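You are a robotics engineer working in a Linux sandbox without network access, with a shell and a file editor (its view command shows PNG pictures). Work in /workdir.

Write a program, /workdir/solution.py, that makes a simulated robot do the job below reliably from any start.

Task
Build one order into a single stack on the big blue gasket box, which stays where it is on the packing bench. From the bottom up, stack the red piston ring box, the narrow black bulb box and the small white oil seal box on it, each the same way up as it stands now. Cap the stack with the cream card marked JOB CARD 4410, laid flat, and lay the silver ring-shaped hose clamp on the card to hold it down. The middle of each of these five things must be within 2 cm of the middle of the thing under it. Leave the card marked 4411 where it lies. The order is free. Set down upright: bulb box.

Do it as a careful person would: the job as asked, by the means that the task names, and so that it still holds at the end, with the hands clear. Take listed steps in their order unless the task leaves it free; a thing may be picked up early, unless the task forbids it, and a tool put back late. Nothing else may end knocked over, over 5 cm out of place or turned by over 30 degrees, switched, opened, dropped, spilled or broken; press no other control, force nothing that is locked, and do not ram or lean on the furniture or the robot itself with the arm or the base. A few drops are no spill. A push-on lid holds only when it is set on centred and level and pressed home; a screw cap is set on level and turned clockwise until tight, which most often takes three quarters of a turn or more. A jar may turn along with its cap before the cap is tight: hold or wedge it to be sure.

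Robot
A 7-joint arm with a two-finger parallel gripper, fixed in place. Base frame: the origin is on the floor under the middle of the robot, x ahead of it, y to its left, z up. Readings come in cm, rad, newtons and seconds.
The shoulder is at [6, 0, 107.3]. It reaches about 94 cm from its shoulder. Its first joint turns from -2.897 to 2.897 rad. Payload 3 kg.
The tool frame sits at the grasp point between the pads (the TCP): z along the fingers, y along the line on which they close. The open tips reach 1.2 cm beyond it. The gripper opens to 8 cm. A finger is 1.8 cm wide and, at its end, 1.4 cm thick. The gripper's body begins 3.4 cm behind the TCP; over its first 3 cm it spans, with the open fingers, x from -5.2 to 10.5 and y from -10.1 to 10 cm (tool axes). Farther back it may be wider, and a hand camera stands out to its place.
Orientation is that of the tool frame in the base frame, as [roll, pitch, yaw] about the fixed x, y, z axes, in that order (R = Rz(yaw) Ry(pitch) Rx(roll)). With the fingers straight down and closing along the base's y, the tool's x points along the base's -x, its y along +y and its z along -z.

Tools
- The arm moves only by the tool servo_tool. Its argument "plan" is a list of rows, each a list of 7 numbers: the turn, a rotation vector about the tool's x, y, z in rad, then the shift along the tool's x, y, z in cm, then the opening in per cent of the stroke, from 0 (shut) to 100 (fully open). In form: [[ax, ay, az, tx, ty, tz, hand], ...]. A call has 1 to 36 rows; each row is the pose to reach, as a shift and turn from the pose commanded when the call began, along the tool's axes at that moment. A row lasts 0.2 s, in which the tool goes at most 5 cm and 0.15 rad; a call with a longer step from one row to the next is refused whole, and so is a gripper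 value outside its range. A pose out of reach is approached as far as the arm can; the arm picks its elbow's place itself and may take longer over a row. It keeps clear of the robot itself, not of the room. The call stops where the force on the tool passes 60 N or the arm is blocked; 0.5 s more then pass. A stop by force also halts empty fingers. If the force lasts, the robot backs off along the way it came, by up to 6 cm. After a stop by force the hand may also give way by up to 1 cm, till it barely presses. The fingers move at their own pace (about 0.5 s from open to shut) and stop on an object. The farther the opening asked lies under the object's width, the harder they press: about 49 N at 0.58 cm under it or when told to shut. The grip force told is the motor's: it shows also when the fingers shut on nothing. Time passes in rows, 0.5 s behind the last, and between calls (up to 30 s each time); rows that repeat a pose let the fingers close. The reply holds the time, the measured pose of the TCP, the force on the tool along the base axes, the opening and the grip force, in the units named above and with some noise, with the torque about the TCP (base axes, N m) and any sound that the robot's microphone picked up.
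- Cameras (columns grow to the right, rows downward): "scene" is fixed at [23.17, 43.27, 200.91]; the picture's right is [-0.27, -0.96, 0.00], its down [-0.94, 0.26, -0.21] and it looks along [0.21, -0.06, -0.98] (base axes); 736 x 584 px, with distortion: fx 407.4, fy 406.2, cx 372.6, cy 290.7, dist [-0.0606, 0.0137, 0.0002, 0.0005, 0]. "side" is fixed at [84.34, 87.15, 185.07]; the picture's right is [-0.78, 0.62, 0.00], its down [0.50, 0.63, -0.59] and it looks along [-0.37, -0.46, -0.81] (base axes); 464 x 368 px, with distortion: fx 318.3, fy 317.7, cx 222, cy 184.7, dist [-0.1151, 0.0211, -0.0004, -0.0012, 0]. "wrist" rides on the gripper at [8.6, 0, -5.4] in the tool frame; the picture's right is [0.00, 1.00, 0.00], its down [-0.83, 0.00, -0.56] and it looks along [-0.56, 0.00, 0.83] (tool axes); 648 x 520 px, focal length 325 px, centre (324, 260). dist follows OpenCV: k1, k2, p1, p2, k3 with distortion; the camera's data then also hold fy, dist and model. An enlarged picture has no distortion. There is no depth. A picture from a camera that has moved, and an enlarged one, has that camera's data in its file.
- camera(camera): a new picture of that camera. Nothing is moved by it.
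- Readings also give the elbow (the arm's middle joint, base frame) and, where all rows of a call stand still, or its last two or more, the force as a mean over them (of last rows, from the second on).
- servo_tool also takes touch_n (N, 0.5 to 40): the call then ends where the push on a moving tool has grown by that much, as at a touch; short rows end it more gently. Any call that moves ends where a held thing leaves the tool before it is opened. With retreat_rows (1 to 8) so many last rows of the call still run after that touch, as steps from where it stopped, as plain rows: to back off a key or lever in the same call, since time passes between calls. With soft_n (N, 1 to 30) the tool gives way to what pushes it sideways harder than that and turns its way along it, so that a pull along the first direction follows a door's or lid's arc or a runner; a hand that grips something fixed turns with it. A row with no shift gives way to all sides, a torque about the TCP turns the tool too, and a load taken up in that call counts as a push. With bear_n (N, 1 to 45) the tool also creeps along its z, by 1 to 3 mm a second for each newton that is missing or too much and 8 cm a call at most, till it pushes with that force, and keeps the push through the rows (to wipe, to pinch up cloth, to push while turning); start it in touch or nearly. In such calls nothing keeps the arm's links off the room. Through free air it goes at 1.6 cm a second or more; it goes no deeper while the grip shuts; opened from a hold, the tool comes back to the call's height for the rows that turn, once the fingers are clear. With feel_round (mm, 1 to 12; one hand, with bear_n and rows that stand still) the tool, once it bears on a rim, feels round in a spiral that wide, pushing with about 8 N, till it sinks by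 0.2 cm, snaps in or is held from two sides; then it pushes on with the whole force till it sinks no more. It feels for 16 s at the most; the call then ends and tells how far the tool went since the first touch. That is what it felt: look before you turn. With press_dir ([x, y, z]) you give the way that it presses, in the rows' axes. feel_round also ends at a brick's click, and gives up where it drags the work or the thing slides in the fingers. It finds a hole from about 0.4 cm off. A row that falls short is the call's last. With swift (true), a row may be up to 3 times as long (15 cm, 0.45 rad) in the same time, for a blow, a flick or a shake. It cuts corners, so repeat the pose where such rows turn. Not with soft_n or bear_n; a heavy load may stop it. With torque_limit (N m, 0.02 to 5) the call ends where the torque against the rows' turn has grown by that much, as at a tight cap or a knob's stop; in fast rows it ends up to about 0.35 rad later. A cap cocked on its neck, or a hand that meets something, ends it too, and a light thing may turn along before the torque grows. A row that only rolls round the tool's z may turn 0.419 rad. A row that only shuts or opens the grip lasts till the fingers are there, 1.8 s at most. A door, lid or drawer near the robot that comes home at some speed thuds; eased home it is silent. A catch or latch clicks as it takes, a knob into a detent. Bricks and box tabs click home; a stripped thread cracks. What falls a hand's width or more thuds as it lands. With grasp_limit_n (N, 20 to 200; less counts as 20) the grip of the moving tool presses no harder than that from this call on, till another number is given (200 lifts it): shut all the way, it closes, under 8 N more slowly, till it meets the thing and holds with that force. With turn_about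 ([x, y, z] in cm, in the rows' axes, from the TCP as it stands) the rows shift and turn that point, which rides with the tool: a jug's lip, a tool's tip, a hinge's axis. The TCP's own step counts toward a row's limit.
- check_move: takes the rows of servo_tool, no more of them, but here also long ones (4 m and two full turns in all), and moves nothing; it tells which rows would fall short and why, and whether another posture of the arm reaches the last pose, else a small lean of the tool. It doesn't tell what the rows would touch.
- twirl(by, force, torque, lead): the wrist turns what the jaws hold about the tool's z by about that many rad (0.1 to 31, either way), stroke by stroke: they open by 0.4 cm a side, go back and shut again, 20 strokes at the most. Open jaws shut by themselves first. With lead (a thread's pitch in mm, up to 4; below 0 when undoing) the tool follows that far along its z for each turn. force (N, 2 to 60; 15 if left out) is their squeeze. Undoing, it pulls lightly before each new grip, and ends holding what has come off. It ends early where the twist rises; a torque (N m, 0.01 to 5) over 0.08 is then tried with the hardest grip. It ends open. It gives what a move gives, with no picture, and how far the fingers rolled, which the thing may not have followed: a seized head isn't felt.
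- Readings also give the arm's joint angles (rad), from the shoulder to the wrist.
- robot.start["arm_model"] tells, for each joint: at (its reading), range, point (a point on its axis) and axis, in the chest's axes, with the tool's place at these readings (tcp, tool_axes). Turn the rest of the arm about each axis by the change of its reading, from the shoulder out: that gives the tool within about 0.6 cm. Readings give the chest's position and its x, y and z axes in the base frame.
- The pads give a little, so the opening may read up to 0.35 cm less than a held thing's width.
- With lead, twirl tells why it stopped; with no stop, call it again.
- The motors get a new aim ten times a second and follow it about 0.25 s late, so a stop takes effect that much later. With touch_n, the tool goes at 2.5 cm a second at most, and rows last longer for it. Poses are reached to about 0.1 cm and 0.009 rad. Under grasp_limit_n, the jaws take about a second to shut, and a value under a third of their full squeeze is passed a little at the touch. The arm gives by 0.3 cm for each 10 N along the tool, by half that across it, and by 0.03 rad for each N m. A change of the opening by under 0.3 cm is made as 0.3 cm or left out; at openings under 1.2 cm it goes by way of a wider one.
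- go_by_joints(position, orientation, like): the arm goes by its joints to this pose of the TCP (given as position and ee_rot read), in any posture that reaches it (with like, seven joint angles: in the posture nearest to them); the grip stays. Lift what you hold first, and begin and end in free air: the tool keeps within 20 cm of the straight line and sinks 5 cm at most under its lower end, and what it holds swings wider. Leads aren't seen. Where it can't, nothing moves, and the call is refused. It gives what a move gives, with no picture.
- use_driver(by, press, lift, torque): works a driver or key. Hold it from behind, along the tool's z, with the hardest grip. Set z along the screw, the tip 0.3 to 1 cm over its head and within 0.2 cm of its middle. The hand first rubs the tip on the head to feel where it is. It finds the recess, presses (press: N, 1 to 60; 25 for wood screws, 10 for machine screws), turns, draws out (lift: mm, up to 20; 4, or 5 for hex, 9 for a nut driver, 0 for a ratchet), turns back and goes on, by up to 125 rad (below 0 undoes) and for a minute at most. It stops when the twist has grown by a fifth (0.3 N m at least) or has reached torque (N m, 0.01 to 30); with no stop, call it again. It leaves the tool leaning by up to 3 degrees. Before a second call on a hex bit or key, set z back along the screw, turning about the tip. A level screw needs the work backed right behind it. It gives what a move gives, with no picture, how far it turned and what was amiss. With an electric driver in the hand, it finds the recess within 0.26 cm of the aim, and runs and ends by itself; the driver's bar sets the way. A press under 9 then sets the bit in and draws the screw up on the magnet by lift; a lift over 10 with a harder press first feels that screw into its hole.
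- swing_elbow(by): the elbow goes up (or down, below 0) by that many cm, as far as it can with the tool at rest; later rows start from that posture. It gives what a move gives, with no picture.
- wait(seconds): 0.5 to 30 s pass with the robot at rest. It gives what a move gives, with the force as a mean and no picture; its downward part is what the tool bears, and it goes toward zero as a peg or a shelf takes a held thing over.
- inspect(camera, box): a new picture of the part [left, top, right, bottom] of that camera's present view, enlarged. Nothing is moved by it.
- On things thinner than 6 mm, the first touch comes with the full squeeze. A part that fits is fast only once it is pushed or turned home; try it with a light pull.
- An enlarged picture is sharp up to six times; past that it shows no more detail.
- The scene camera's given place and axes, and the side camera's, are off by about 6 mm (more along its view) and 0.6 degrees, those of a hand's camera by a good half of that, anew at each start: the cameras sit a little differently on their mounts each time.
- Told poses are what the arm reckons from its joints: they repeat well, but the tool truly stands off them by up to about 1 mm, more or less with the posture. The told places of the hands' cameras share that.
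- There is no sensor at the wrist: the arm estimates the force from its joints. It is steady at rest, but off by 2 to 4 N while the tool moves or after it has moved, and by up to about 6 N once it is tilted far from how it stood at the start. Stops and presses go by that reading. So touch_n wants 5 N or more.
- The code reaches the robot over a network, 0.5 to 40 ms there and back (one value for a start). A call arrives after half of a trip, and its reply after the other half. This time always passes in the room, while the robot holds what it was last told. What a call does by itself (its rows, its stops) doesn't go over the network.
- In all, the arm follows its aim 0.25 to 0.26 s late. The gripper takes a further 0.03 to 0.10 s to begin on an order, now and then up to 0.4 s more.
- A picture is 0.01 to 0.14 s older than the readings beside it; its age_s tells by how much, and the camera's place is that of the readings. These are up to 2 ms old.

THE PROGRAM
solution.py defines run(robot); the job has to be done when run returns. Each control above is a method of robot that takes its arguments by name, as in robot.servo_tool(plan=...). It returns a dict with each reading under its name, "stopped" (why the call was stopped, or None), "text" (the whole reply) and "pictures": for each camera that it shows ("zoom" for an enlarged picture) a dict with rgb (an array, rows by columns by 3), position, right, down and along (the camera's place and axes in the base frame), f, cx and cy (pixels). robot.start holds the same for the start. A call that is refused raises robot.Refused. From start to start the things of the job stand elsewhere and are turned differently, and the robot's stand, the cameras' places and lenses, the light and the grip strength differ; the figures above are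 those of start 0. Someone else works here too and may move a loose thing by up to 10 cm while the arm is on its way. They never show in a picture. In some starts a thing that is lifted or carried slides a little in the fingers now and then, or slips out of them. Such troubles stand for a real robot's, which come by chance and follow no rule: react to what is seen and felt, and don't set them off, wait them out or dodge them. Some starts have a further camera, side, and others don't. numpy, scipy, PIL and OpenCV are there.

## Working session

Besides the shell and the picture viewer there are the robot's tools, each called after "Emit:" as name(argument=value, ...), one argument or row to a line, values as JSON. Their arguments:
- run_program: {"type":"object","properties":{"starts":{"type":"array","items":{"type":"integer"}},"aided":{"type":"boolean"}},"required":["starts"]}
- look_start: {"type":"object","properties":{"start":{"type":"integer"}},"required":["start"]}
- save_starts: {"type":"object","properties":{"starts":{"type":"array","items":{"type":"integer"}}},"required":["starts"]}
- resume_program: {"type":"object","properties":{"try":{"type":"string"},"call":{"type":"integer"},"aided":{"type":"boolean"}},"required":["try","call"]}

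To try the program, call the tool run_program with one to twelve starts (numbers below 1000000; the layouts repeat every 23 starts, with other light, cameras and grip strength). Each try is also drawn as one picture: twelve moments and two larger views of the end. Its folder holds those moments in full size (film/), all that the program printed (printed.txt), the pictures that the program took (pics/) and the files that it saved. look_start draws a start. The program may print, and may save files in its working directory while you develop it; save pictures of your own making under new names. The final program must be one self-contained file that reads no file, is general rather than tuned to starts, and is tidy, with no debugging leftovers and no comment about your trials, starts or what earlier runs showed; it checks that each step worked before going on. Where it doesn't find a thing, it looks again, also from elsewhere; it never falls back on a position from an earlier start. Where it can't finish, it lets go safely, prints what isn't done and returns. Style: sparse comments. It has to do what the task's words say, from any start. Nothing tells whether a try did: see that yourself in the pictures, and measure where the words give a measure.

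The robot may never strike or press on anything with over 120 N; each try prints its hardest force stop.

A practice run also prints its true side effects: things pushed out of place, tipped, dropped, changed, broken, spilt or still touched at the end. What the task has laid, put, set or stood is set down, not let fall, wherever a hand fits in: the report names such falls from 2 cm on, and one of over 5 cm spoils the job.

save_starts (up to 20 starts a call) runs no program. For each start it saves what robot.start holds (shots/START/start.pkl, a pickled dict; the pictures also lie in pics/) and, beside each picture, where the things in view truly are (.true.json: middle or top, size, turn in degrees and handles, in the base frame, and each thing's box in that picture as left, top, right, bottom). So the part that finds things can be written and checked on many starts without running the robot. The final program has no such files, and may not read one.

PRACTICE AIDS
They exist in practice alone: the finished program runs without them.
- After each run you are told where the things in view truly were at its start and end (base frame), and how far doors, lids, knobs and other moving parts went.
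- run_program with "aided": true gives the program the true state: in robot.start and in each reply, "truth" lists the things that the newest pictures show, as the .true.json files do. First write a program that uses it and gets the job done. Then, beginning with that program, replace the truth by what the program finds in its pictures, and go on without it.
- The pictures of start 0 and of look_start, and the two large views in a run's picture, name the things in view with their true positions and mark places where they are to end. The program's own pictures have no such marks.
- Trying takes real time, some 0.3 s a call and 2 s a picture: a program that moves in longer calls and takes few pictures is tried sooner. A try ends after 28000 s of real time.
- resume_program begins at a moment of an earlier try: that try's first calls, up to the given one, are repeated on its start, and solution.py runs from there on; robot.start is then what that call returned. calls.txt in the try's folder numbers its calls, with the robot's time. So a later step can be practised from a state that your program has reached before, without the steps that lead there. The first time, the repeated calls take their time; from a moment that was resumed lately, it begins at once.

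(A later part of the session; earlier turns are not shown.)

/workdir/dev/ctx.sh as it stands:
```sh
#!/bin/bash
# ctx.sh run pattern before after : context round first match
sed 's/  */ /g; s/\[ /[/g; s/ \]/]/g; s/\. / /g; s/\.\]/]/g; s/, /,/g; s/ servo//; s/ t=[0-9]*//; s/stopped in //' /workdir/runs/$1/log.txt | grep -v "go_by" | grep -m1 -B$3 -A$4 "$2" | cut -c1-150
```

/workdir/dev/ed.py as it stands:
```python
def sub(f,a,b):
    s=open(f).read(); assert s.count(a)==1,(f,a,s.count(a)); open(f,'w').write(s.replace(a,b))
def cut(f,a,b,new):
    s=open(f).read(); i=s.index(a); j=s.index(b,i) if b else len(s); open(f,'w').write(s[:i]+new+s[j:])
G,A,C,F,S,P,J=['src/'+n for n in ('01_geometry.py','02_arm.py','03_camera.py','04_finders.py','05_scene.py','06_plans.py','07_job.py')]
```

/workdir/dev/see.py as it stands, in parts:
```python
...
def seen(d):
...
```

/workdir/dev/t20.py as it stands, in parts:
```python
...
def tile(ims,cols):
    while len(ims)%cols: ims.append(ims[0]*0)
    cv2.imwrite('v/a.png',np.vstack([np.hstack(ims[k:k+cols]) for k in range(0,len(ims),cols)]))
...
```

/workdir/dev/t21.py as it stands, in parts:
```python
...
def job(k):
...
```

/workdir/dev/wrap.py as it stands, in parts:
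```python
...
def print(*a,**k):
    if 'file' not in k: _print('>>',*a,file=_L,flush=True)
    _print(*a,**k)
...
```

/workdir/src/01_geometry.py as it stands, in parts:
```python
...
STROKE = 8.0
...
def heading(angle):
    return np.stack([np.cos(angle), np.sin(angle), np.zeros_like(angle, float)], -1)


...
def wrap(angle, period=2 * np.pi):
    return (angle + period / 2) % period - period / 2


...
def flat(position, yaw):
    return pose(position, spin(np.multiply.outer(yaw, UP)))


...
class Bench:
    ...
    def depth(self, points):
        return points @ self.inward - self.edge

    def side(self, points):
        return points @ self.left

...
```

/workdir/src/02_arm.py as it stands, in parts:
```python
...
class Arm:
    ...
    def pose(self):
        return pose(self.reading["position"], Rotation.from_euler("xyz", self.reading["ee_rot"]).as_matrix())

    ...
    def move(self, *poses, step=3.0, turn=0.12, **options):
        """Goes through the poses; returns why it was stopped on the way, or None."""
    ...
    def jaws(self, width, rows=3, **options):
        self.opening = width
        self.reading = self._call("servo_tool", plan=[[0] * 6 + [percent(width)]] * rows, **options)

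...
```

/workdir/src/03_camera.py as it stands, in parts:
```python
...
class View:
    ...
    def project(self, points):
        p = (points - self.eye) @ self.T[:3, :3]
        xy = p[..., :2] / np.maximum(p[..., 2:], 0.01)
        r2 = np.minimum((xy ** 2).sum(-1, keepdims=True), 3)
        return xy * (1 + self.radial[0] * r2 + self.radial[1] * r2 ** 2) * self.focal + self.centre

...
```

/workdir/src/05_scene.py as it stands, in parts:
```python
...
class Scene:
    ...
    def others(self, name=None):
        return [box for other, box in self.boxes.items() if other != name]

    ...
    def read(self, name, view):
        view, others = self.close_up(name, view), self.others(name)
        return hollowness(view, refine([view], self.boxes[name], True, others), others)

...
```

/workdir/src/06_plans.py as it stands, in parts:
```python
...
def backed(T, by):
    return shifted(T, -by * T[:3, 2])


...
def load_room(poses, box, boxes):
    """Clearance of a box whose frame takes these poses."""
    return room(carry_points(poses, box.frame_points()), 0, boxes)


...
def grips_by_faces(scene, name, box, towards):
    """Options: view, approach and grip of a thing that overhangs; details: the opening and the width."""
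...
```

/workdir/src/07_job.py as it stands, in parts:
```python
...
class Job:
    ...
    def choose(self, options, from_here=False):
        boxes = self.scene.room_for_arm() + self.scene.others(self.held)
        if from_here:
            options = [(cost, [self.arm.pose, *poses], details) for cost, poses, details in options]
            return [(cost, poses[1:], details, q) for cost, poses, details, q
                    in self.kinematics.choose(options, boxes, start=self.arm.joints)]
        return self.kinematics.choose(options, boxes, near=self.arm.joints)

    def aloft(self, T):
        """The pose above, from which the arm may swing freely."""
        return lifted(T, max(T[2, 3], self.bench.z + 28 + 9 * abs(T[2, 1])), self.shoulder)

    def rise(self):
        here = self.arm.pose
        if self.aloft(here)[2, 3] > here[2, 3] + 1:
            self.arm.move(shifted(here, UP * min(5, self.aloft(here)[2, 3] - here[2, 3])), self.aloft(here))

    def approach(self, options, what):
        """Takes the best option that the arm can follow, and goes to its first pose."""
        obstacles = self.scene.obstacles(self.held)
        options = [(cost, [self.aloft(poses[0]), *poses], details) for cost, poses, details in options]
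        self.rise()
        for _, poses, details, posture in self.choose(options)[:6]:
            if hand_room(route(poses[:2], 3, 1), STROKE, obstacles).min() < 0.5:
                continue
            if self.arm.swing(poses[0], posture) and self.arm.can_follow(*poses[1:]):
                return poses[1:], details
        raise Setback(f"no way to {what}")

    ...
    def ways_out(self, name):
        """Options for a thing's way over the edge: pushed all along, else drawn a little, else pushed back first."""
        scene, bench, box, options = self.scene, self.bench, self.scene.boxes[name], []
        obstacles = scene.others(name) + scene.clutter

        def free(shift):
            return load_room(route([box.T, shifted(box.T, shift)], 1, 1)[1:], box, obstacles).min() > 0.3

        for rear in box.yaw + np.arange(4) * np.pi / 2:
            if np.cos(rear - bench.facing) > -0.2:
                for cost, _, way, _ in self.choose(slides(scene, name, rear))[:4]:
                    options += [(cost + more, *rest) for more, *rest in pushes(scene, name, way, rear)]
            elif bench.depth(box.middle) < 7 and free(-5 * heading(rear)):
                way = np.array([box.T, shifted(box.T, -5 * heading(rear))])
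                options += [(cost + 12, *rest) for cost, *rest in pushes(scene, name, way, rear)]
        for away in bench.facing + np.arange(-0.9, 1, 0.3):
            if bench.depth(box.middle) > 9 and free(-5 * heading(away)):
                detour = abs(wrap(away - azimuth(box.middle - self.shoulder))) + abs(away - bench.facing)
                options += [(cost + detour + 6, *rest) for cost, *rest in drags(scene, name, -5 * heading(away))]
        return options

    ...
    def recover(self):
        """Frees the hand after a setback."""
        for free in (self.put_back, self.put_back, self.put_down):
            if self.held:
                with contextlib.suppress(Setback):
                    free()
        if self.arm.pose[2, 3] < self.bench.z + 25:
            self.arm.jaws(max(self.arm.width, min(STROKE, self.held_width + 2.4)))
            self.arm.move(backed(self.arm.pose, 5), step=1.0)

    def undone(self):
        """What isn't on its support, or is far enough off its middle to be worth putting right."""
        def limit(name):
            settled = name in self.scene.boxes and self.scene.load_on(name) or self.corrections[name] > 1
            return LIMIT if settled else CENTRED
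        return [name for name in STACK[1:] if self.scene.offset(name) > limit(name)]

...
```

```bash
cd /workdir && cat dev/t21.py dev/load.py; grep -l "no way to slide" runs/*/printed.txt; grep -h "seems to have been moved" runs/0[3-5]*/printed.txt | sort | uniq -c;  grep -h "isn't in the hand\|droops" runs/0[3-5]*/printed.txt | sort | uniq -c; ls -d runs/0[3-5]* | wc -l
```

```text
# offline planning check on all layouts
exec(open('/workdir/dev/load.py').read())
import warnings; warnings.filterwarnings('ignore')
class Fake:
    def __init__(s,st): s.start=st
def job(k):
    st=pickle.load(open(f'shots/{k}/start.pkl','rb')); J=Job.__new__(Job); J.arm=Arm(Fake(st)); J.kinematics=Kinematics(st); J.shoulder=J.kinematics.shoulder
    B=truth_boxes(json.load(open(f'shots/{k}/pics/000_scene.true.json'))['things']); c=B[CARD]
    f=c.yaw+np.pi/2; f+=np.pi*(heading(f)@c.middle<0); b=Bench(f,c.middle@heading(f)-16,c.middle[2]-.03); s=b.side(c.middle)
    for n in B: B[n]=Box(flat([*B[n].middle[:2],b.z+SIZES[n][2]/2],B[n].yaw),SIZES[n])
    if CLAMP in B: B[CLAMP].T[:3,3]-=.4*heading(B[CLAMP].yaw)
    B[OTHER_CARD]=Box(shifted(B[CARD].T,17*b.left),SIZES[CARD]); B[CARTON]=Box(flat(b.at(37.95,s-33,6.5),f),SIZES[CARTON])
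    J.bench=b; J.scene=Scene(J.arm,b); J.scene.boxes=B; J.scene.clutter=[Box(flat(b.at(29,s-75,2),f),(10,14,4))]; J.held=None
    return J
def lean(T): return round(float(np.arccos(-T[2,2].clip(-1,1))),2)
if __name__=='__main__':
  for k in range(23):
    J=job(k); o=[]
    for n in (RED,CARD):
        if n not in J.scene.boxes: o.append('missing'); continue
        if n==CARD:
            for m in (RED,BULB,SEAL): J.scene.boxes.pop(m,0)
            J.scene.boxes[SEAL]=J.scene.boxes[BLUE]
            if CLAMP in J.scene.boxes and load_room(J.scene.boxes[CLAMP].T,J.scene.boxes[CLAMP],[J.lane(CARD)])<1: J.scene.boxes.pop(CLAMP); o.append('park')
        t=time.time(); op=J.ways_out(n); r=J.choose([(c,[J.aloft(p[0]),*p],d) for c,p,d in op])
        o.append(f"{n[:4]} "+(f"{r[0][0]:.1f} {r[0][2]} l{lean(r[0][1][1])} n{len(r[0][1])}" if r else 'NONE')+f" {time.time()-t:.0f}s")
    print(k,*o,sep=' | ',flush=True)
import glob,pickle,time,json,sys,os
for f in sorted(glob.glob('/workdir/src/0[1-9]*.py')): exec(compile(open(f).read(),f,'exec'))
np.set_printoptions(precision=2,suppress=True,linewidth=170)
lay=pickle.load(open('/workdir/dev/lay.pkl','rb'))
NAMES={'piston ring box':RED,'gasket set box':BLUE,'bulb box':BULB,'oil seal box':SEAL,'job card':CARD,'hose clamp':CLAMP,'shipping box':CARTON}
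def truth_boxes(tr):
    out={}
    for t in tr:
        n=NAMES.get(t['name'])
        if n==CARD and n in out: n=OTHER_CARD
        if n and 'size' in t: out[n]=Box(flat(t['centre'],np.radians(t['yaw'])),t['size'])
    return out
def start_pic(d,cam):
    p=json.load(open(f'{d}/pics/000_{cam}.json')); p['rgb']=cv2.imread(f'{d}/pics/000_{cam}.png')[...,::-1]; return p
def dataset(pat='runs/00[789]*'):
    for d in sorted(glob.glob(pat)):
        vs,tr=pickle.load(open(d+'/views.pkl','rb')); B=truth_boxes(tr)
        m,f,e,z=pickle.load(open(d+'/cal.pkl','rb')); V=[]
        for tag,p,T,w in vs:
            v=View(p,T,w); v.T=v.told@m; v.tag=tag; v.rgb=p['rgb']; V.append(v)
        yield d,V,B,Bench(f,e,z)
runs/032_start4/printed.txt
runs/039_start82/printed.txt
runs/046_start86/printed.txt
runs/048_start102/printed.txt
     14 Trying again: the hose clamp seems to have been moved.
      4 Trying again: the job card 4410 seems to have been moved.
      1 Trying again: the oil seal box seems to have been moved.
      8 Trying again: the piston ring box seems to have been moved.
      5 Trying again: the bulb box isn't in the hand.
    102 Trying again: the oil seal box isn't in the hand.
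      3 Trying again: the piston ring box droops in the fingers.
      1 Trying again: the piston ring box isn't in the hand.
78
```

```bash
cd /workdir && nproc && cat > dev/t40.py <<'E'
# fuzz the sliding planner
import os; os.environ['OMP_NUM_THREADS']=os.environ['OPENBLAS_NUM_THREADS']='1'
__name__,_n='x',__name__
exec(open('/workdir/dev/t21.py').read())
__name__=_n
from multiprocessing import Pool
def sim(J,n):
    tr=[]
    for it in range(8):
        box=J.scene.boxes[n]
        op=grips_by_faces(J.scene,n,box,J.bench.facing+np.arange(-.7,.71,.1))
        if any(c<3.5 for c,*_ in J.choose(op)): return True,tr
        op=J.ways_out(n); r=J.choose([(c,[J.aloft(p[0]),*p],d) for c,p,d in op])
        if not r: return False,tr
        p=r[0][1]; way=p[4:-1]
        J.scene.boxes[n]=Box(way[-1]@np.linalg.inv(way[0])@box.T,box.size); tr.append((round(float(r[0][0]),1),round(float(J.bench.depth(J.scene.boxes[n].middle)),1)))
    return False,tr
def prep(k,n):
    J=job(k)
    if n==CARD:
        for m in (RED,BULB,SEAL): J.scene.boxes.pop(m,0)
        J.scene.boxes[SEAL]=J.scene.boxes[BLUE]; J.scene.boxes.pop(CLAMP,0)
    return J
def case(a):
    k,n,mode,seed=a; rng=np.random.default_rng([k,seed]); J=prep(k,n); b=J.bench
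    if n not in J.scene.boxes: return
    if mode=='slip' and not sim(J,n)[0]: return
    box=J.scene.boxes[n]
    for _ in range(100):
        if mode=='slip': T=flat(box.middle+b.inward*rng.uniform(.3,7)+b.left*rng.uniform(-3,3),box.yaw+rng.normal()*.3)
        else: T=flat(box.middle+heading(rng.uniform(0,7))*rng.uniform(4,10),box.yaw+rng.normal()*.3)
        if load_room(T,box,J.scene.others(n)+J.scene.clutter)>1: break
    J.scene.boxes[n]=Box(T,box.size); return J
def one(a):
    J=case(a)
    if J is None: return a,True,[],''
    n=a[1]; b=J.bench; T=J.scene.boxes[n].T; box=J.scene.boxes[n]
    info=f'depth {b.depth(T[:3,3]):.1f} side {b.side(T[:3,3])-b.side(J.shoulder):.0f} yaw {wrap(box.yaw-b.facing,np.pi/2):.2f} r {np.linalg.norm((T[:3,3]-J.shoulder)[:2]):.0f} room {load_room(T,box,J.scene.others(n)+J.scene.clutter):.1f}'
    return a,*sim(J,n),info
if __name__=='__main__':
    cases=[(k,n,m,s) for k in range(23) for n in (RED,CARD) for m in ('slip','move') for s in range(int(sys.argv[1]))]
    with Pool(os.cpu_count()) as p: R=p.map(one,cases,1)
    bad=[r for r in R if not r[1]]
    print(len(bad),'of',len(R))
    for r in bad: print(r[0][0],r[0][1][:4],*r[0][2:],r[2],r[3])
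E
time python dev/t40.py 3
```

```text
2
Still running in the background as job /tmp/bash_jobs.1000/efb7f2be4e65 (pid 6874).
```

```bash
cat /tmp/bash_jobs.1000/efb7f2be4e65/stdout /tmp/bash_jobs.1000/efb7f2be4e65/stderr
```

```text
2
6 of 276
7 pist move 2 [] depth 33.2 side -24 yaw -0.48 r 92 room 2.2
10 pist move 0 [] depth 31.8 side -32 yaw 0.52 r 94 room 2.0
10 pist move 1 [] depth 31.6 side -32 yaw -0.53 r 94 room 1.8
10 pist move 2 [] depth 34.1 side -32 yaw 0.18 r 96 room 3.1
14 pist slip 0 [] depth 7.9 side -51 yaw -0.72 r 84 room 11.6
14 pist move 0 [] depth 5.7 side -57 yaw 0.47 r 87 room 17.7

real	11m54.740s
user	23m35.085s
sys	0m0.329s
```

```bash
cd /workdir && python - <<'E'
import sys; sys.path.insert(0,'dev')
from ed import *
sub(J,'''        for away in bench.facing + np.arange(-0.9, 1, 0.3):
            if bench.depth(box.middle) > 9 and free(-5 * heading(away)):''','''        for away in bench.facing + np.arange(-1.5, 1.6, 0.3):
            if bench.depth(box.middle - 5 * heading(away)) > 4 and free(-5 * heading(away)):''')
sub(J,'''        if self.arm.pose[2, 3] < self.bench.z + 25:
            self.arm.jaws(max(self.arm.width, min(STROKE, self.held_width + 2.4)))
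            self.arm.move(backed(self.arm.pose, 5), step=1.0)
''','''        if self.arm.pose[2, 3] < self.bench.z + 25:
            with contextlib.suppress(Setback):
                self.arm.jaws(max(self.arm.width, min(STROKE, self.held_width + 2.4)))
                self.arm.move(backed(self.arm.pose, 5), step=1.0)
''')
sub(J,'''        self.rise()
        for name in self.undone():''','''        with contextlib.suppress(Setback):
            self.rise()
        for name in self.undone():''')
E
```

```text
(no output)
```

Emit:
run_program(
  starts=[116,117,118,119,120,121,122,123,124,125,126,127],
)

```text
start 116: the program ran to its end; ended at 390 s after 231 calls; force stops 0; side effects: none; picture: runs/057_start116/film.png
truly, at the start (base frame, cm): piston ring box middle [66.0, 23.3, 88.7], turned -102.0 degrees; gasket set box middle [58.2, 40.4, 89.0], turned 48.0 degrees; bulb box middle [53.7, 58.5, 91.2], turned 34.0 degrees; oil seal box middle [47.1, 49.7, 88.7], turned 123.0 degrees; job card middle [30.8, 73.9, 87.3], turned -48.0 degrees; hose clamp middle [35.4, 81.3, 87.8], turned 176.0 degrees
truly, at the end (base frame, cm): piston ring box middle [58.1, 40.3, 92.2], turned -78.0 degrees; gasket set box middle [58.2, 40.4, 89.0], turned 48.0 degrees; bulb box middle [58.2, 40.3, 97.7], turned 12.0 degrees; oil seal box middle [58.2, 40.3, 103.2], turned 153.0 degrees; job card middle [58.2, 40.3, 104.8], turned -50.0 degrees; hose clamp middle [57.7, 40.5, 105.4], turned 154.0 degrees; shipping box middle [69.2, 64.0, 93.7], turned -48.0 degrees
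truly, parts that move: label printer print button slides from 0 (shut) to 6 (open) mm: -0 at the start, -0 to -0 on the way, -0 at the end; packing bench top centre drawer slides from 0 (shut) to 400 (open) mm: 0 at the start, 0 to 0 on the way, 0 at the end; packing bench middle centre drawer slides from 0 (shut) to 400 (open) mm: 0 at the start, 0 to 0 on the way, 0 at the end; label printer lid turns from 0 (shut) to 95 (open) degrees: -0 at the start, -0 to -0 on the way, -0 at the end; packing bench bottom centre drawer slides from 0 (shut) to 400 (open) mm: 0 at the start, 0 to 0 on the way, 0 at the end; bottom right small parts cabinet drawer slides from 0 (shut) to 125 (open) mm: 0 at the start, 0 to 0 on the way, 0 at the end; third right small parts cabinet drawer slides from 0 (shut) to 125 (open) mm: 0 at the start, 0 to 0 on the way, 0 at the end; packing bench top left drawer slides from 0 (shut) to 400 (open) mm: 0 at the start, 0 to 0 on the way, 0 at the end

start 117: the program ran to its end; ended at 388 s after 226 calls; force stops 0; side effects: none; picture: runs/057_start117/film.png
truly, at the start (base frame, cm): piston ring box middle [81.9, 20.8, 90.1], turned -56.0 degrees; gasket set box middle [60.1, 40.1, 90.4], turned 7.0 degrees; bulb box middle [21.3, 69.2, 92.6], turned -168.0 degrees; oil seal box middle [49.6, 62.2, 90.1], turned 107.0 degrees; job card middle [28.8, 76.4, 88.7], turned -42.0 degrees; hose clamp middle [38.1, 70.6, 89.2], turned -44.0 degrees
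truly, at the end (base frame, cm): piston ring box middle [60.0, 41.0, 93.6], turned 1.0 degrees; gasket set box middle [60.1, 40.2, 90.4], turned 7.0 degrees; bulb box middle [60.0, 40.8, 99.1], turned -168.0 degrees; oil seal box middle [60.1, 40.8, 104.6], turned 69.0 degrees; job card middle [60.1, 40.8, 106.2], turned -42.0 degrees; hose clamp middle [60.3, 40.6, 106.8], turned -44.0 degrees
truly, parts that move: packing bench top centre drawer slides from 0 (shut) to 400 (open) mm: 0 at the start, 0 to 0 on the way, 0 at the end; label printer print button slides from 0 (shut) to 6 (open) mm: -0 at the start, -0 to -0 on the way, -0 at the end; label printer lid turns from 0 (shut) to 95 (open) degrees: -0 at the start, -0 to -0 on the way, -0 at the end; packing bench top left drawer slides from 0 (shut) to 400 (open) mm: 0 at the start, 0 to 0 on the way, 0 at the end; packing bench middle left drawer slides from 0 (shut) to 400 (open) mm: 0 at the start, 0 to 0 on the way, 0 at the end

start 118: the program ran to its end; ended at 409 s after 241 calls; force stops 0; side effects: none; picture: runs/057_start118/film.png
truly, at the start (base frame, cm): piston ring box middle [86.0, 5.5, 89.8], turned -75.0 degrees; gasket set box middle [70.5, 24.8, 90.0], turned 132.0 degrees; bulb box middle [34.8, 44.8, 92.3], turned 177.0 degrees; oil seal box middle [53.7, 38.5, 89.8], turned -144.0 degrees; job card middle [36.7, 62.6, 88.3], turned -47.0 degrees; hose clamp middle [39.1, 51.2, 88.9], turned 63.0 degrees; job card middle [25.0, 74.9, 88.3], turned -47.0 degrees
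truly, at the end (base frame, cm): piston ring box middle [70.6, 25.2, 93.3], turned -12.0 degrees; gasket set box middle [70.5, 24.8, 90.0], turned 132.0 degrees; bulb box middle [70.6, 25.3, 98.8], turned 178.0 degrees; oil seal box middle [70.6, 25.3, 104.3], turned -115.0 degrees; job card middle [70.5, 25.3, 105.8], turned -40.0 degrees; hose clamp middle [70.7, 25.7, 106.4], turned 63.0 degrees; shipping box middle [75.4, 53.8, 94.8], turned -47.0 degrees
truly, parts that move: label printer print button slides from 0 (shut) to 6 (open) mm: -0 at the start, -0 to -0 on the way, -0 at the end; label printer lid turns from 0 (shut) to 95 (open) degrees: -0 at the start, -0 to -0 on the way, -0 at the end; packing bench top centre drawer slides from 0 (shut) to 400 (open) mm: 0 at the start, 0 to 0 on the way, 0 at the end; packing bench top right drawer slides from 0 (shut) to 400 (open) mm: 0 at the start, 0 to 0 on the way, 0 at the end; packing bench middle centre drawer slides from 0 (shut) to 400 (open) mm: 0 at the start, 0 to 0 on the way, 0 at the end; packing bench bottom centre drawer slides from 0 (shut) to 400 (open) mm: 0 at the start, 0 to 0 on the way, 0 at the end; packing bench top left drawer slides from 0 (shut) to 400 (open) mm: 0 at the start, 0 to 0 on the way, 0 at the end; packing bench middle left drawer slides from 0 (shut) to 400 (open) mm: 0 at the start, 0 to 0 on the way, 0 at the end

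start 119: the program ran to its end; ended at 396 s after 240 calls; force stops 0; side effects: none; picture: runs/057_start119/film.png
truly, at the start (base frame, cm): piston ring box middle [75.3, 4.9, 90.1], turned 91.0 degrees; gasket set box middle [68.0, 26.4, 90.4], turned 132.0 degrees; bulb box middle [38.5, 50.0, 92.6], turned -33.0 degrees; oil seal box middle [49.7, 43.9, 90.1], turned 61.0 degrees; job card middle [33.7, 61.4, 88.7], turned -48.0 degrees; hose clamp middle [24.7, 50.9, 89.2], turned 10.0 degrees
truly, at the end (base frame, cm): piston ring box middle [68.1, 26.5, 93.6], turned 77.0 degrees; gasket set box middle [68.0, 26.4, 90.4], turned 132.0 degrees; bulb box middle [68.1, 26.6, 99.1], turned -79.0 degrees; oil seal box middle [68.1, 26.6, 104.6], turned 64.0 degrees; job card middle [68.1, 26.6, 106.2], turned -46.0 degrees; hose clamp middle [68.5, 26.6, 106.8], turned 11.0 degrees; shipping box middle [72.2, 51.9, 95.1], turned -48.0 degrees
truly, parts that move: label printer print button slides from 0 (shut) to 6 (open) mm: -0 at the start, -0 to -0 on the way, -0 at the end; label printer lid turns from 0 (shut) to 95 (open) degrees: -0 at the start, -0 to -0 on the way, -0 at the end; packing bench top centre drawer slides from 0 (shut) to 400 (open) mm: 0 at the start, 0 to 0 on the way, 0 at the end; packing bench middle centre drawer slides from 0 (shut) to 400 (open) mm: 0 at the start, 0 to 0 on the way, 0 at the end; packing bench top left drawer slides from 0 (shut) to 400 (open) mm: 0 at the start, 0 to 0 on the way, 0 at the end; packing bench middle left drawer slides from 0 (shut) to 400 (open) mm: 0 at the start, 0 to 0 on the way, 0 at the end

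start 120: the program ran to its end; ended at 411 s after 244 calls; force stops 0; side effects: none; picture: runs/057_start120/film.png
truly, at the start (base frame, cm): piston ring box middle [79.9, 13.9, 88.8], turned 84.0 degrees; gasket set box middle [61.5, 41.1, 89.0], turned -84.0 degrees; bulb box middle [12.5, 73.7, 91.3], turned 110.0 degrees; oil seal box middle [44.0, 59.6, 88.8], turned -50.0 degrees; job card middle [27.1, 75.6, 87.3], turned -42.0 degrees; hose clamp middle [36.4, 78.6, 87.9], turned -85.0 degrees
truly, at the end (base frame, cm): piston ring box middle [61.5, 41.0, 92.3], turned 92.0 degrees; gasket set box middle [61.5, 41.1, 89.0], turned -84.0 degrees; bulb box middle [61.5, 41.2, 97.8], turned 110.0 degrees; oil seal box middle [61.5, 41.3, 103.3], turned -20.0 degrees; job card middle [61.4, 41.3, 104.8], turned -43.0 degrees; hose clamp middle [61.1, 41.2, 105.4], turned -132.0 degrees; shipping box middle [66.4, 70.1, 93.8], turned -42.0 degrees
truly, parts that move: label printer print button slides from 0 (shut) to 6 (open) mm: -0 at the start, -0 to -0 on the way, -0 at the end; packing bench top centre drawer slides from 0 (shut) to 400 (open) mm: 0 at the start, 0 to 0 on the way, 0 at the end; label printer lid turns from 0 (shut) to 95 (open) degrees: -0 at the start, -0 to -0 on the way, -0 at the end; packing bench middle centre drawer slides from 0 (shut) to 400 (open) mm: 0 at the start, 0 to 0 on the way, 0 at the end; packing bench top left drawer slides from 0 (shut) to 400 (open) mm: 0 at the start, 0 to 0 on the way, 0 at the end

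start 121: the program ran to its end; ended at 362 s after 214 calls; force stops 0; side effects: none; picture: runs/057_start121/film.png
truly, at the start (base frame, cm): piston ring box middle [57.9, 21.5, 89.2], turned 47.0 degrees; gasket set box middle [46.0, 38.5, 89.4], turned -62.0 degrees; bulb box middle [6.9, 71.9, 91.7], turned 44.0 degrees; oil seal box middle [30.2, 52.5, 89.2], turned -96.0 degrees; job card middle [18.1, 71.5, 87.7], turned -42.0 degrees; hose clamp middle [35.5, 60.9, 88.3], turned -2.0 degrees
truly, at the end (base frame, cm): piston ring box middle [45.5, 38.5, 92.7], turned 96.0 degrees; gasket set box middle [46.0, 38.5, 89.4], turned -62.0 degrees; bulb box middle [45.6, 38.6, 98.2], turned 22.0 degrees; oil seal box middle [45.7, 38.6, 103.7], turned -111.0 degrees; job card middle [45.9, 38.5, 105.2], turned -44.0 degrees; hose clamp middle [46.4, 38.3, 105.8], turned -30.0 degrees; shipping box middle [57.3, 65.7, 94.2], turned -42.0 degrees
truly, parts that move: packing bench top centre drawer slides from 0 (shut) to 400 (open) mm: 0 at the start, 0 to 0 on the way, 0 at the end; label printer print button slides from 0 (shut) to 6 (open) mm: -0 at the start, -0 to -0 on the way, -0 at the end; packing bench middle centre drawer slides from 0 (shut) to 400 (open) mm: 0 at the start, 0 to 0 on the way, 0 at the end; label printer lid turns from 0 (shut) to 95 (open) degrees: -0 at the start, -0 to -0 on the way, -0 at the end; packing bench bottom centre drawer slides from 0 (shut) to 400 (open) mm: 0 at the start, 0 to 0 on the way, 0 at the end; packing bench top left drawer slides from 0 (shut) to 400 (open) mm: 0 at the start, 0 to 0 on the way, 0 at the end; packing bench middle left drawer slides from 0 (shut) to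 400 (open) mm: 0 at the start, 0 to 0 on the way, 0 at the end

start 122: the program ran to its end; ended at 431 s after 245 calls; force stops 0; side effects: none; picture: runs/057_start122/film.png
truly, at the start (base frame, cm): piston ring box middle [84.3, 36.8, 89.0], turned 111.0 degrees; gasket set box middle [58.1, 36.5, 89.2], turned -135.0 degrees; bulb box middle [29.5, 71.0, 91.5], turned -149.0 degrees; oil seal box middle [43.6, 51.6, 89.0], turned -79.0 degrees; job card middle [35.4, 74.8, 87.5], turned -48.0 degrees; hose clamp middle [50.3, 67.6, 88.1], turned -20.0 degrees
truly, at the end (base frame, cm): piston ring box middle [57.8, 37.4, 92.5], turned -177.0 degrees; gasket set box middle [58.1, 36.5, 89.2], turned -135.0 degrees; bulb box middle [57.6, 37.4, 98.0], turned -148.0 degrees; oil seal box middle [57.6, 37.5, 103.5], turned -117.0 degrees; job card middle [57.6, 37.4, 105.0], turned -44.0 degrees; hose clamp middle [58.0, 37.3, 105.6], turned -20.0 degrees
truly, parts that move: label printer print button slides from 0 (shut) to 6 (open) mm: -0 at the start, -0 to -0 on the way, -0 at the end; label printer lid turns from 0 (shut) to 95 (open) degrees: -0 at the start, -0 to -0 on the way, -0 at the end; packing bench top centre drawer slides from 0 (shut) to 400 (open) mm: 0 at the start, 0 to 0 on the way, 0 at the end; packing bench middle centre drawer slides from 0 (shut) to 400 (open) mm: 0 at the start, 0 to 0 on the way, 0 at the end; packing bench top left drawer slides from 0 (shut) to 400 (open) mm: 0 at the start, 0 to 0 on the way, 0 at the end
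Trying again: the piston ring box seems to have been moved.

start 123: the program ran to its end; ended at 471 s after 277 calls; force stops 0; side effects: ring box tipped; picture: runs/057_start123/film.png
truly, at the start (base frame, cm): piston ring box middle [75.5, 10.3, 88.6], turned -174.0 degrees; gasket set box middle [61.0, 23.8, 88.8], turned -117.0 degrees; bulb box middle [50.9, 45.4, 91.1], turned 140.0 degrees; oil seal box middle [29.9, 49.6, 88.6], turned 71.0 degrees; job card middle [36.1, 61.1, 87.1], turned -51.0 degrees; hose clamp middle [41.1, 46.4, 87.7], turned 160.0 degrees
truly, at the end (base frame, cm): piston ring box middle [61.0, 24.1, 92.1], turned 65.0 degrees; gasket set box middle [61.0, 23.8, 88.8], turned -117.0 degrees; bulb box middle [61.1, 24.1, 97.6], turned 140.0 degrees; oil seal box middle [61.0, 24.0, 103.1], turned 60.0 degrees; job card middle [61.0, 24.1, 104.6], turned -57.0 degrees; hose clamp middle [60.6, 24.1, 105.2], turned 164.0 degrees; shipping box middle [74.0, 49.4, 93.6], turned -51.0 degrees
truly, parts that move: label printer print button slides from 0 (shut) to 6 (open) mm: -0 at the start, -0 to -0 on the way, -0 at the end; label printer lid turns from 0 (shut) to 95 (open) degrees: -0 at the start, -0 to -0 on the way, -0 at the end; packing bench top centre drawer slides from 0 (shut) to 400 (open) mm: 0 at the start, 0 to 0 on the way, 0 at the end; packing bench middle centre drawer slides from 0 (shut) to 400 (open) mm: 0 at the start, 0 to 0 on the way, 0 at the end; packing bench bottom centre drawer slides from 0 (shut) to 400 (open) mm: 0 at the start, 0 to 0 on the way, 0 at the end; packing bench top left drawer slides from 0 (shut) to 400 (open) mm: 0 at the start, 0 to 0 on the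 way, 0 at the end; packing bench middle left drawer slides from 0 (shut) to 400 (open) mm: 0 at the start, 0 to 0 on the way, 0 at the end
Trying again: the piston ring box seems to have been moved.
Trying again: a move was cut short (stopped in row 14: the held thing left the tool; the commanded pose is now the measured one).
Trying again: the piston ring box seems to have been moved.

start 124: the program ran to its end; ended at 391 s after 236 calls; force stops 0; side effects: none; picture: runs/057_start124/film.png
truly, at the start (base frame, cm): piston ring box middle [81.7, 15.6, 90.5], turned -167.0 degrees; gasket set box middle [56.7, 41.4, 90.7], turned 11.0 degrees; bulb box middle [42.4, 75.5, 93.0], turned 92.0 degrees; oil seal box middle [36.8, 54.0, 90.5], turned 27.0 degrees; job card middle [27.1, 75.3, 89.0], turned -41.0 degrees; hose clamp middle [17.3, 68.8, 89.6], turned -118.0 degrees
truly, at the end (base frame, cm): piston ring box middle [56.6, 42.3, 94.0], turned -177.0 degrees; gasket set box middle [56.7, 41.5, 90.7], turned 11.0 degrees; bulb box middle [56.6, 42.4, 99.5], turned 70.0 degrees; oil seal box middle [56.6, 42.4, 105.0], turned 70.0 degrees; job card middle [56.6, 42.4, 106.5], turned -36.0 degrees; hose clamp middle [56.4, 42.0, 107.1], turned -119.0 degrees
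truly, parts that move: packing bench top centre drawer slides from 0 (shut) to 400 (open) mm: 0 at the start, 0 to 0 on the way, 0 at the end; label printer print button slides from 0 (shut) to 6 (open) mm: -0 at the start, -0 to -0 on the way, -0 at the end; label printer lid turns from 0 (shut) to 95 (open) degrees: -0 at the start, -0 to -0 on the way, -0 at the end; packing bench top left drawer slides from 0 (shut) to 400 (open) mm: 0 at the start, 0 to 0 on the way, 0 at the end; packing bench middle centre drawer slides from 0 (shut) to 400 (open) mm: 0 at the start, 0 to 0 on the way, 0 at the end

start 125: the program ran to its end; ended at 479 s after 270 calls; force stops 0; side effects: none; picture: runs/057_start125/film.png
truly, at the start (base frame, cm): piston ring box middle [87.0, 36.7, 88.9], turned -93.0 degrees; gasket set box middle [63.0, 40.5, 89.2], turned -125.0 degrees; bulb box middle [41.8, 51.2, 91.4], turned -97.0 degrees; oil seal box middle [54.0, 53.5, 88.9], turned -41.0 degrees; job card middle [39.3, 70.4, 87.4], turned -46.0 degrees; hose clamp middle [29.7, 69.4, 88.0], turned -79.0 degrees
truly, at the end (base frame, cm): piston ring box middle [62.8, 40.7, 92.4], turned -76.0 degrees; gasket set box middle [63.0, 40.5, 89.2], turned -125.0 degrees; bulb box middle [62.8, 40.5, 97.9], turned -97.0 degrees; oil seal box middle [62.8, 40.4, 103.4], turned -24.0 degrees; job card middle [62.7, 40.4, 104.9], turned -41.0 degrees; hose clamp middle [62.8, 40.4, 105.6], turned -80.0 degrees; shipping box middle [78.1, 62.2, 93.9], turned -46.0 degrees
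truly, parts that move: label printer print button slides from 0 (shut) to 6 (open) mm: -0 at the start, -0 to -0 on the way, -0 at the end; label printer lid turns from 0 (shut) to 95 (open) degrees: -0 at the start, -0 to -0 on the way, -0 at the end; packing bench top centre drawer slides from 0 (shut) to 400 (open) mm: 0 at the start, 0 to 0 on the way, 0 at the end; packing bench middle centre drawer slides from 0 (shut) to 400 (open) mm: 0 at the start, 0 to 0 on the way, 0 at the end; packing bench top left drawer slides from 0 (shut) to 400 (open) mm: 0 at the start, 0 to 0 on the way, 0 at the end

start 126: the program ran to its end; ended at 402 s after 235 calls; force stops 0; side effects: none; picture: runs/057_start126/film.png
truly, at the start (base frame, cm): piston ring box middle [82.2, 6.8, 89.3], turned -97.0 degrees; gasket set box middle [53.6, 33.9, 89.5], turned 78.0 degrees; bulb box middle [47.8, 52.9, 91.8], turned 97.0 degrees; oil seal box middle [36.2, 46.6, 89.3], turned 85.0 degrees; job card middle [30.1, 68.2, 87.8], turned -49.0 degrees; hose clamp middle [27.2, 61.8, 88.4], turned -57.0 degrees; job card middle [19.0, 81.0, 87.8], turned -49.0 degrees
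truly, at the end (base frame, cm): piston ring box middle [53.7, 33.8, 92.8], turned -97.0 degrees; gasket set box middle [53.6, 33.9, 89.5], turned 78.0 degrees; bulb box middle [53.7, 33.8, 98.3], turned 97.0 degrees; oil seal box middle [53.7, 33.8, 103.8], turned 63.0 degrees; job card middle [53.7, 33.8, 105.3], turned -45.0 degrees; hose clamp middle [53.9, 33.5, 105.9], turned -57.0 degrees; shipping box middle [68.4, 57.8, 94.3], turned -49.0 degrees
truly, parts that move: packing bench top centre drawer slides from 0 (shut) to 400 (open) mm: 0 at the start, 0 to 0 on the way, 0 at the end; label printer print button slides from 0 (shut) to 6 (open) mm: -0 at the start, -0 to -0 on the way, -0 at the end; label printer lid turns from 0 (shut) to 95 (open) degrees: -0 at the start, -0 to -0 on the way, -0 at the end; packing bench middle centre drawer slides from 0 (shut) to 400 (open) mm: 0 at the start, 0 to 0 on the way, 0 at the end; packing bench top right drawer slides from 0 (shut) to 400 (open) mm: 0 at the start, 0 to 0 on the way, 0 at the end; packing bench top left drawer slides from 0 (shut) to 400 (open) mm: 0 at the start, 0 to 0 on the way, 0 at the end; packing bench middle left drawer slides from 0 (shut) to 400 (open) mm: 0 at the start, 0 to 0 on the way, 0 at the end

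start 127: the program ran to its end; ended at 358 s after 218 calls; force stops 0; side effects: none; picture: runs/057_start127/film.png
truly, at the start (base frame, cm): piston ring box middle [80.7, 21.2, 88.6], turned -15.0 degrees; gasket set box middle [57.5, 34.6, 88.8], turned -137.0 degrees; bulb box middle [44.3, 55.0, 91.1], turned 11.0 degrees; oil seal box middle [36.4, 47.0, 88.6], turned 165.0 degrees; job card middle [24.2, 72.1, 87.1], turned -41.0 degrees; hose clamp middle [32.1, 62.8, 87.7], turned 86.0 degrees
truly, at the end (base frame, cm): piston ring box middle [57.6, 34.4, 92.1], turned 11.0 degrees; gasket set box middle [57.5, 34.6, 88.8], turned -137.0 degrees; bulb box middle [57.7, 34.5, 97.6], turned 11.0 degrees; oil seal box middle [57.7, 34.5, 103.1], turned 161.0 degrees; job card middle [57.7, 34.5, 104.6], turned -36.0 degrees; hose clamp middle [57.8, 34.9, 105.2], turned 86.0 degrees; shipping box middle [63.6, 67.3, 93.6], turned -41.0 degrees
truly, parts that move: label printer print button slides from 0 (shut) to 6 (open) mm: -0 at the start, -0 to -0 on the way, -0 at the end; label printer lid turns from 0 (shut) to 95 (open) degrees: -0 at the start, -0 to -0 on the way, -0 at the end; packing bench top centre drawer slides from 0 (shut) to 400 (open) mm: 0 at the start, 0 to 0 on the way, 0 at the end; packing bench top left drawer slides from 0 (shut) to 400 (open) mm: 0 at the start, 0 to 0 on the way, 0 at the end
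```

```bash
cd /workdir; dev/ctx.sh 057_start123 "cut short" 14 50 | cut -c1-170; cat dev/see.py; sed -n 1,40p dev/t20.py
```

```text
stack piston ring box
 choose 28 -> 23 cost 0.41 (least 0.14) q [-0.57 0.44 0.07 2.21 1.72 1.46 -1.09] 0.1s
take piston ring box
 choose 28 -> 15 cost 0.49 (least 0.14) q [-0.6 -0.01 0.09 2.07 1.61 1.51 -0.49] 0.2s
 #67 n=11 p=[63.64 -9.36 94.7] F=[3 -1 2] w=6.64 g=0 
last_look piston ring box
 #68 view
 #69 n=5 p=[63.81 -9.49 88.7] F=[1 -1 2] w=6.64 g=0 
 #70 n=12 p=[66.56 -5.21 88.8] F=[0 -2 2] w=6.64 g=0 touch=6 
 #71 n=7 p=[66.53 -5.23 88.73] F=[0 -1 1] w=2.93 g=34 grasp=38 
carry
 choose 7 -> 2 cost 1.00 (least 0.31) q [-0.34 0.65 -0.08 2.03 1.75 1.53 -1.11] 0.1s
 #73 n=5 p=[66.53 -5.25 92.72] F=[3 -1 -3] w=2.93 g=34 
 #74 n=18 p=[61.91 15.39 102.36] F=[2 -2 1] w=0.00 g=22 STOP row 14: the held thing left the tool
>> Trying again: a move was cut short (row 14: the held thing left the tool; the commanded pose is now the measured one).
recover
put_back
 #75 n=3 p=[61.91 15.4 102.36] F=[2 -2 1] w=5.39 g=0 
 #76 n=7 p=[60.08 11.39 104.74] F=[2 0 0] w=5.39 g=0 
locate gasket box
 #77 n=8 p=[60.04 11.38 123] F=[2 0 -0] w=5.39 g=0 
 #81 view
locate piston ring box
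 #85 view
 SEE piston ring box NONE truth None
stack piston ring box
 choose 40 -> 24 cost 0.49 (least 0.19) q [-0.62 0.39 0.15 2.29 1.69 1.45 -1.12] 0.1s
 choose 36 -> 22 cost 0.82 (least 0.40) q [-0.68 0.37 0.22 2.33 1.92 1.33 -1.18] 0.1s
shove piston ring box
 choose 3634 -> 22 cost 1.24 (least 0.65) q [0.18 0.35 -0.02 1.41 0.05 1.32 -0.57] 0.2s
 #88 n=7 p=[77.92 12.51 98.05] F=[-1 0 0] w=6.00 g=0 
last_look piston ring box
 #89 view
>> Trying again: the piston ring box seems to have been moved.
recover
 #90 n=3 p=[77.91 12.51 98.07] F=[-1 0 0] w=6.00 g=0 
 #91 n=6 p=[77.66 12.26 102.99] F=[-1 3 0] w=6.00 g=0 
locate piston ring box
 #92 n=6 p=[73.74 11.57 115.13] F=[1 2 -0] w=6.00 g=0 
 #96 view
stack piston ring box
 choose 36 -> 22 cost 0.62 (least 0.31) q [-0.55 0.44 0.07 2.21 1.68 1.48 -1.08] 0.1s
 choose 26 -> 24 cost 1.25 (least 0.99) q [-0.6 0.36 0.15 2.35 1.71 1.45 -1.15] 0.1s
shove piston ring box
 choose 3635 -> 22 cost 1.18 (least 0.78) q [0.13 0.34 0.05 1.41 0.06 1.36 -1.19] 0.2s
 #99 n=7 p=[76.87 13.3 98.1] F=[-0 1 0] w=6.00 g=0 
last_look piston ring box
 #100 view
 #101 n=13 p=[78.36 20.22 90.96] F=[-2 0 1] w=6.00 g=0 touch=10 
 #102 n=7 p=[78.34 20.23 89.82] F=[-1 0 3] w=6.00 g=0 touch=6 
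 #103 n=36 p=[72.84 6.78 89.75] F=[0 2 -0] w=6.00 g=0 touch=25 
 #104 n=8 p=[71.6 4.46 89.81] F=[-0 3 1] w=6.00 g=0 touch=25 
 #105 n=6 p=[71.54 4.43 94.76] F=[-1 2 0] w=6.00 g=0 
locate piston ring box
 #106 n=9 p=[70.77 4.51 115.1] F=[0 -1 -0] w=6.00 g=0 
 #110 view
 choose 27 -> 24 cost 0.37 (least 0.14) q [-0.55 0.41 0.07 2.26 1.73 1.45 -1.11] 0.1s
take piston ring box
 choose 27 -> 15 cost 0.45 (least 0.14) q [-0.58 -0.06 0.08 2.12 1.62 1.49 -0.5] 0.2s
 #113 n=11 p=[62.9 -7.99 94.67] F=[3 -1 2] w=6.58 g=0 
last_look piston ring box
 #114 view
 #115 n=5 p=[62.77 -8 88.69] F=[2 -2 2] w=6.58 g=0 
 #116 n=11 p=[65.62 -3.97 88.74] F=[-0 0 0] w=6.58 g=0 touch=6 
 #117 n=7 p=[65.6 -3.98 88.72] F=[0 0 1] w=2.93 g=34 grasp=38 
# usage: exec; S=seen('runs/019_start0'); v,sc,tr=S(108)
exec(open('/workdir/dev/load.py').read())
def seen(d):
    L={r['n']:r for r in pickle.load(open(d+'/seen.pkl','rb'))}
    def get(n):
        r=L[n]; p=dict(r['pic'])
        p['rgb']=cv2.imdecode(p['rgb'],1) if not isinstance(p['rgb'],int) else cv2.imread(sorted(glob.glob(f'{d}/pics/*_wrist.png'))[1+list(L).index(n)])[...,::-1]
        v=View(p,r['tool'],r['width'],r['mount']); v.wood=r['wood']; v.rgb=p['rgb']; v.tool=r['tool']; v.width=r['width']
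        sc=Scene(None,Bench(**r['bench'])); sc.boxes={k:Box(*b) for k,b in r['boxes'].items()}; sc.mount=r['mount']
        return v,sc,r['truth']
    get.ns=list(L); return get
def tbox(t): return Box(flat(t['centre'],np.radians(t['yaw'])),t['size'])
def draw(v,boxes,scale=2,img=None,col=(0,255,0)):
    im=cv2.resize(np.ascontiguousarray(v.rgb[...,::-1]),None,fx=scale,fy=scale,interpolation=cv2.INTER_CUBIC) if img is None else img
    for b in boxes:
        for p in (v.project(carry_points(b.T,b.frame_points(.35)))+.5)*scale:
            if np.abs(p).max()<5000: cv2.circle(im,(int(p[0]),int(p[1])),1,col,-1)
    return im
exec(open('/workdir/dev/see.py').read())
def oncard(pats):
    for d in sorted(x for p in pats for x in glob.glob('runs/'+p)):
        if not os.path.exists(d+'/seen.pkl'): continue
        S=seen(d)
        for n in S.ns[6:]:
            v,sc,tr=S(n)
            if CLAMP in sc.boxes and CLAMP in tr and sc.boxes[CLAMP].foot>sc.bench.z+10 and not ('021' in d and n>205):
                t=tbox(tr[CLAMP]); yield d,n,v,sc,t.middle-.4*heading(t.yaw)
def tile(ims,cols):
    while len(ims)%cols: ims.append(ims[0]*0)
    cv2.imwrite('v/a.png',np.vstack([np.hstack(ims[k:k+cols]) for k in range(0,len(ims),cols)]))
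def ortho(v,c,r=4,n=320):
    g=grid(np.linspace(-r,r,n),np.linspace(-r,r,n),(0,)).reshape(n,n,3)+c
    return (np.exp(np.nan_to_num(v.at(g)))-12).clip(0,255).astype(np.uint8)[...,::-1].copy()
```

View /workdir/runs/057_start123/film.png

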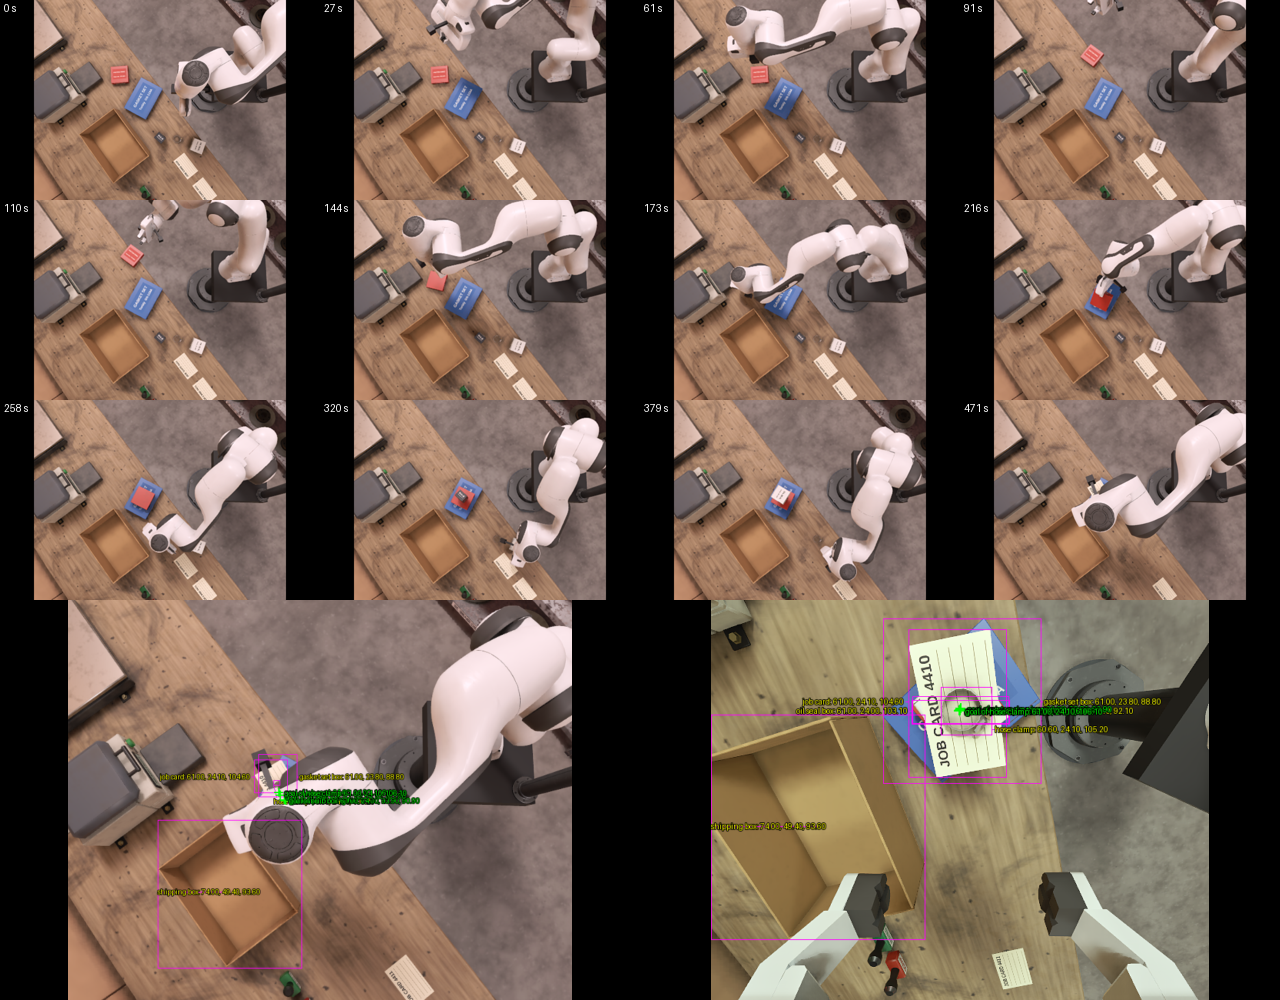

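```bash
cd /workdir && cat > dev/slips.py <<'E'
import sys,re,glob
n=0
for f in sorted(glob.glob('runs/0*/log.txt')):
    r=f.split('/')[1]
    if r[:3]<sys.argv[1]: continue
    n+=1; cur=None; k=0; last=''; c=0
    for l in open(f):
        if l.startswith('take'): cur=l.split()[1]; k=-1
        if l.startswith('carry'): k=0
        if ' servo ' in l:
            last=l
            if k>=0: k+=1
        if l.startswith('>>') and re.search("left the tool|in the hand|droops",l) and k>0:
            c+=1
            if c<4: print(r,cur,'leg',k,re.search(r'n=\d+',last)[0],re.search(r'w=\S+',last)[0],re.sub(r'.*(row \d+|droops|hand).*',r'\1',l.strip()))
print(n,'tries')
E
python dev/slips.py 037; cat > dev/t41.py <<'E'
exec(open('/workdir/dev/t20.py').read())
S=seen('runs/057_start123'); ims=[]
for n in S.ns[:6]:
    v,sc,tr=S(n); sc=S(S.ns[7])[1]
    for nm in (BULB,SEAL,RED):
        p=v.project(sc.boxes[nm].middle).astype(int)
        if 50<p[0]<598 and 50<p[1]<470: ims.append(cv2.resize(v.rgb[p[1]-50:p[1]+50,p[0]-50:p[0]+50,::-1],(200,200),interpolation=cv2.INTER_CUBIC))
tile(ims,6)
E
python dev/t41.py
```

```text
039_start89 hose leg 1 n=5 w=0.80 row 5
046_start86 bulb leg 2 n=26 w=4.92 row 6
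047_start93 oil leg 1 n=5 w=6.91 row 5
047_start93 oil leg 2 n=15 w=6.91 row 4
047_start96 oil leg 2 n=19 w=6.90 hand
047_start97 hose leg 2 n=11 w=0.94 row 7
050_start111 bulb leg 2 n=23 w=3.93 row 4
056_start109 piston leg 1 n=5 w=3.12 droops
056_start109 piston leg 1 n=6 w=3.15 droops
057_start123 piston leg 2 n=18 w=0.00 row 14
67 tries
```

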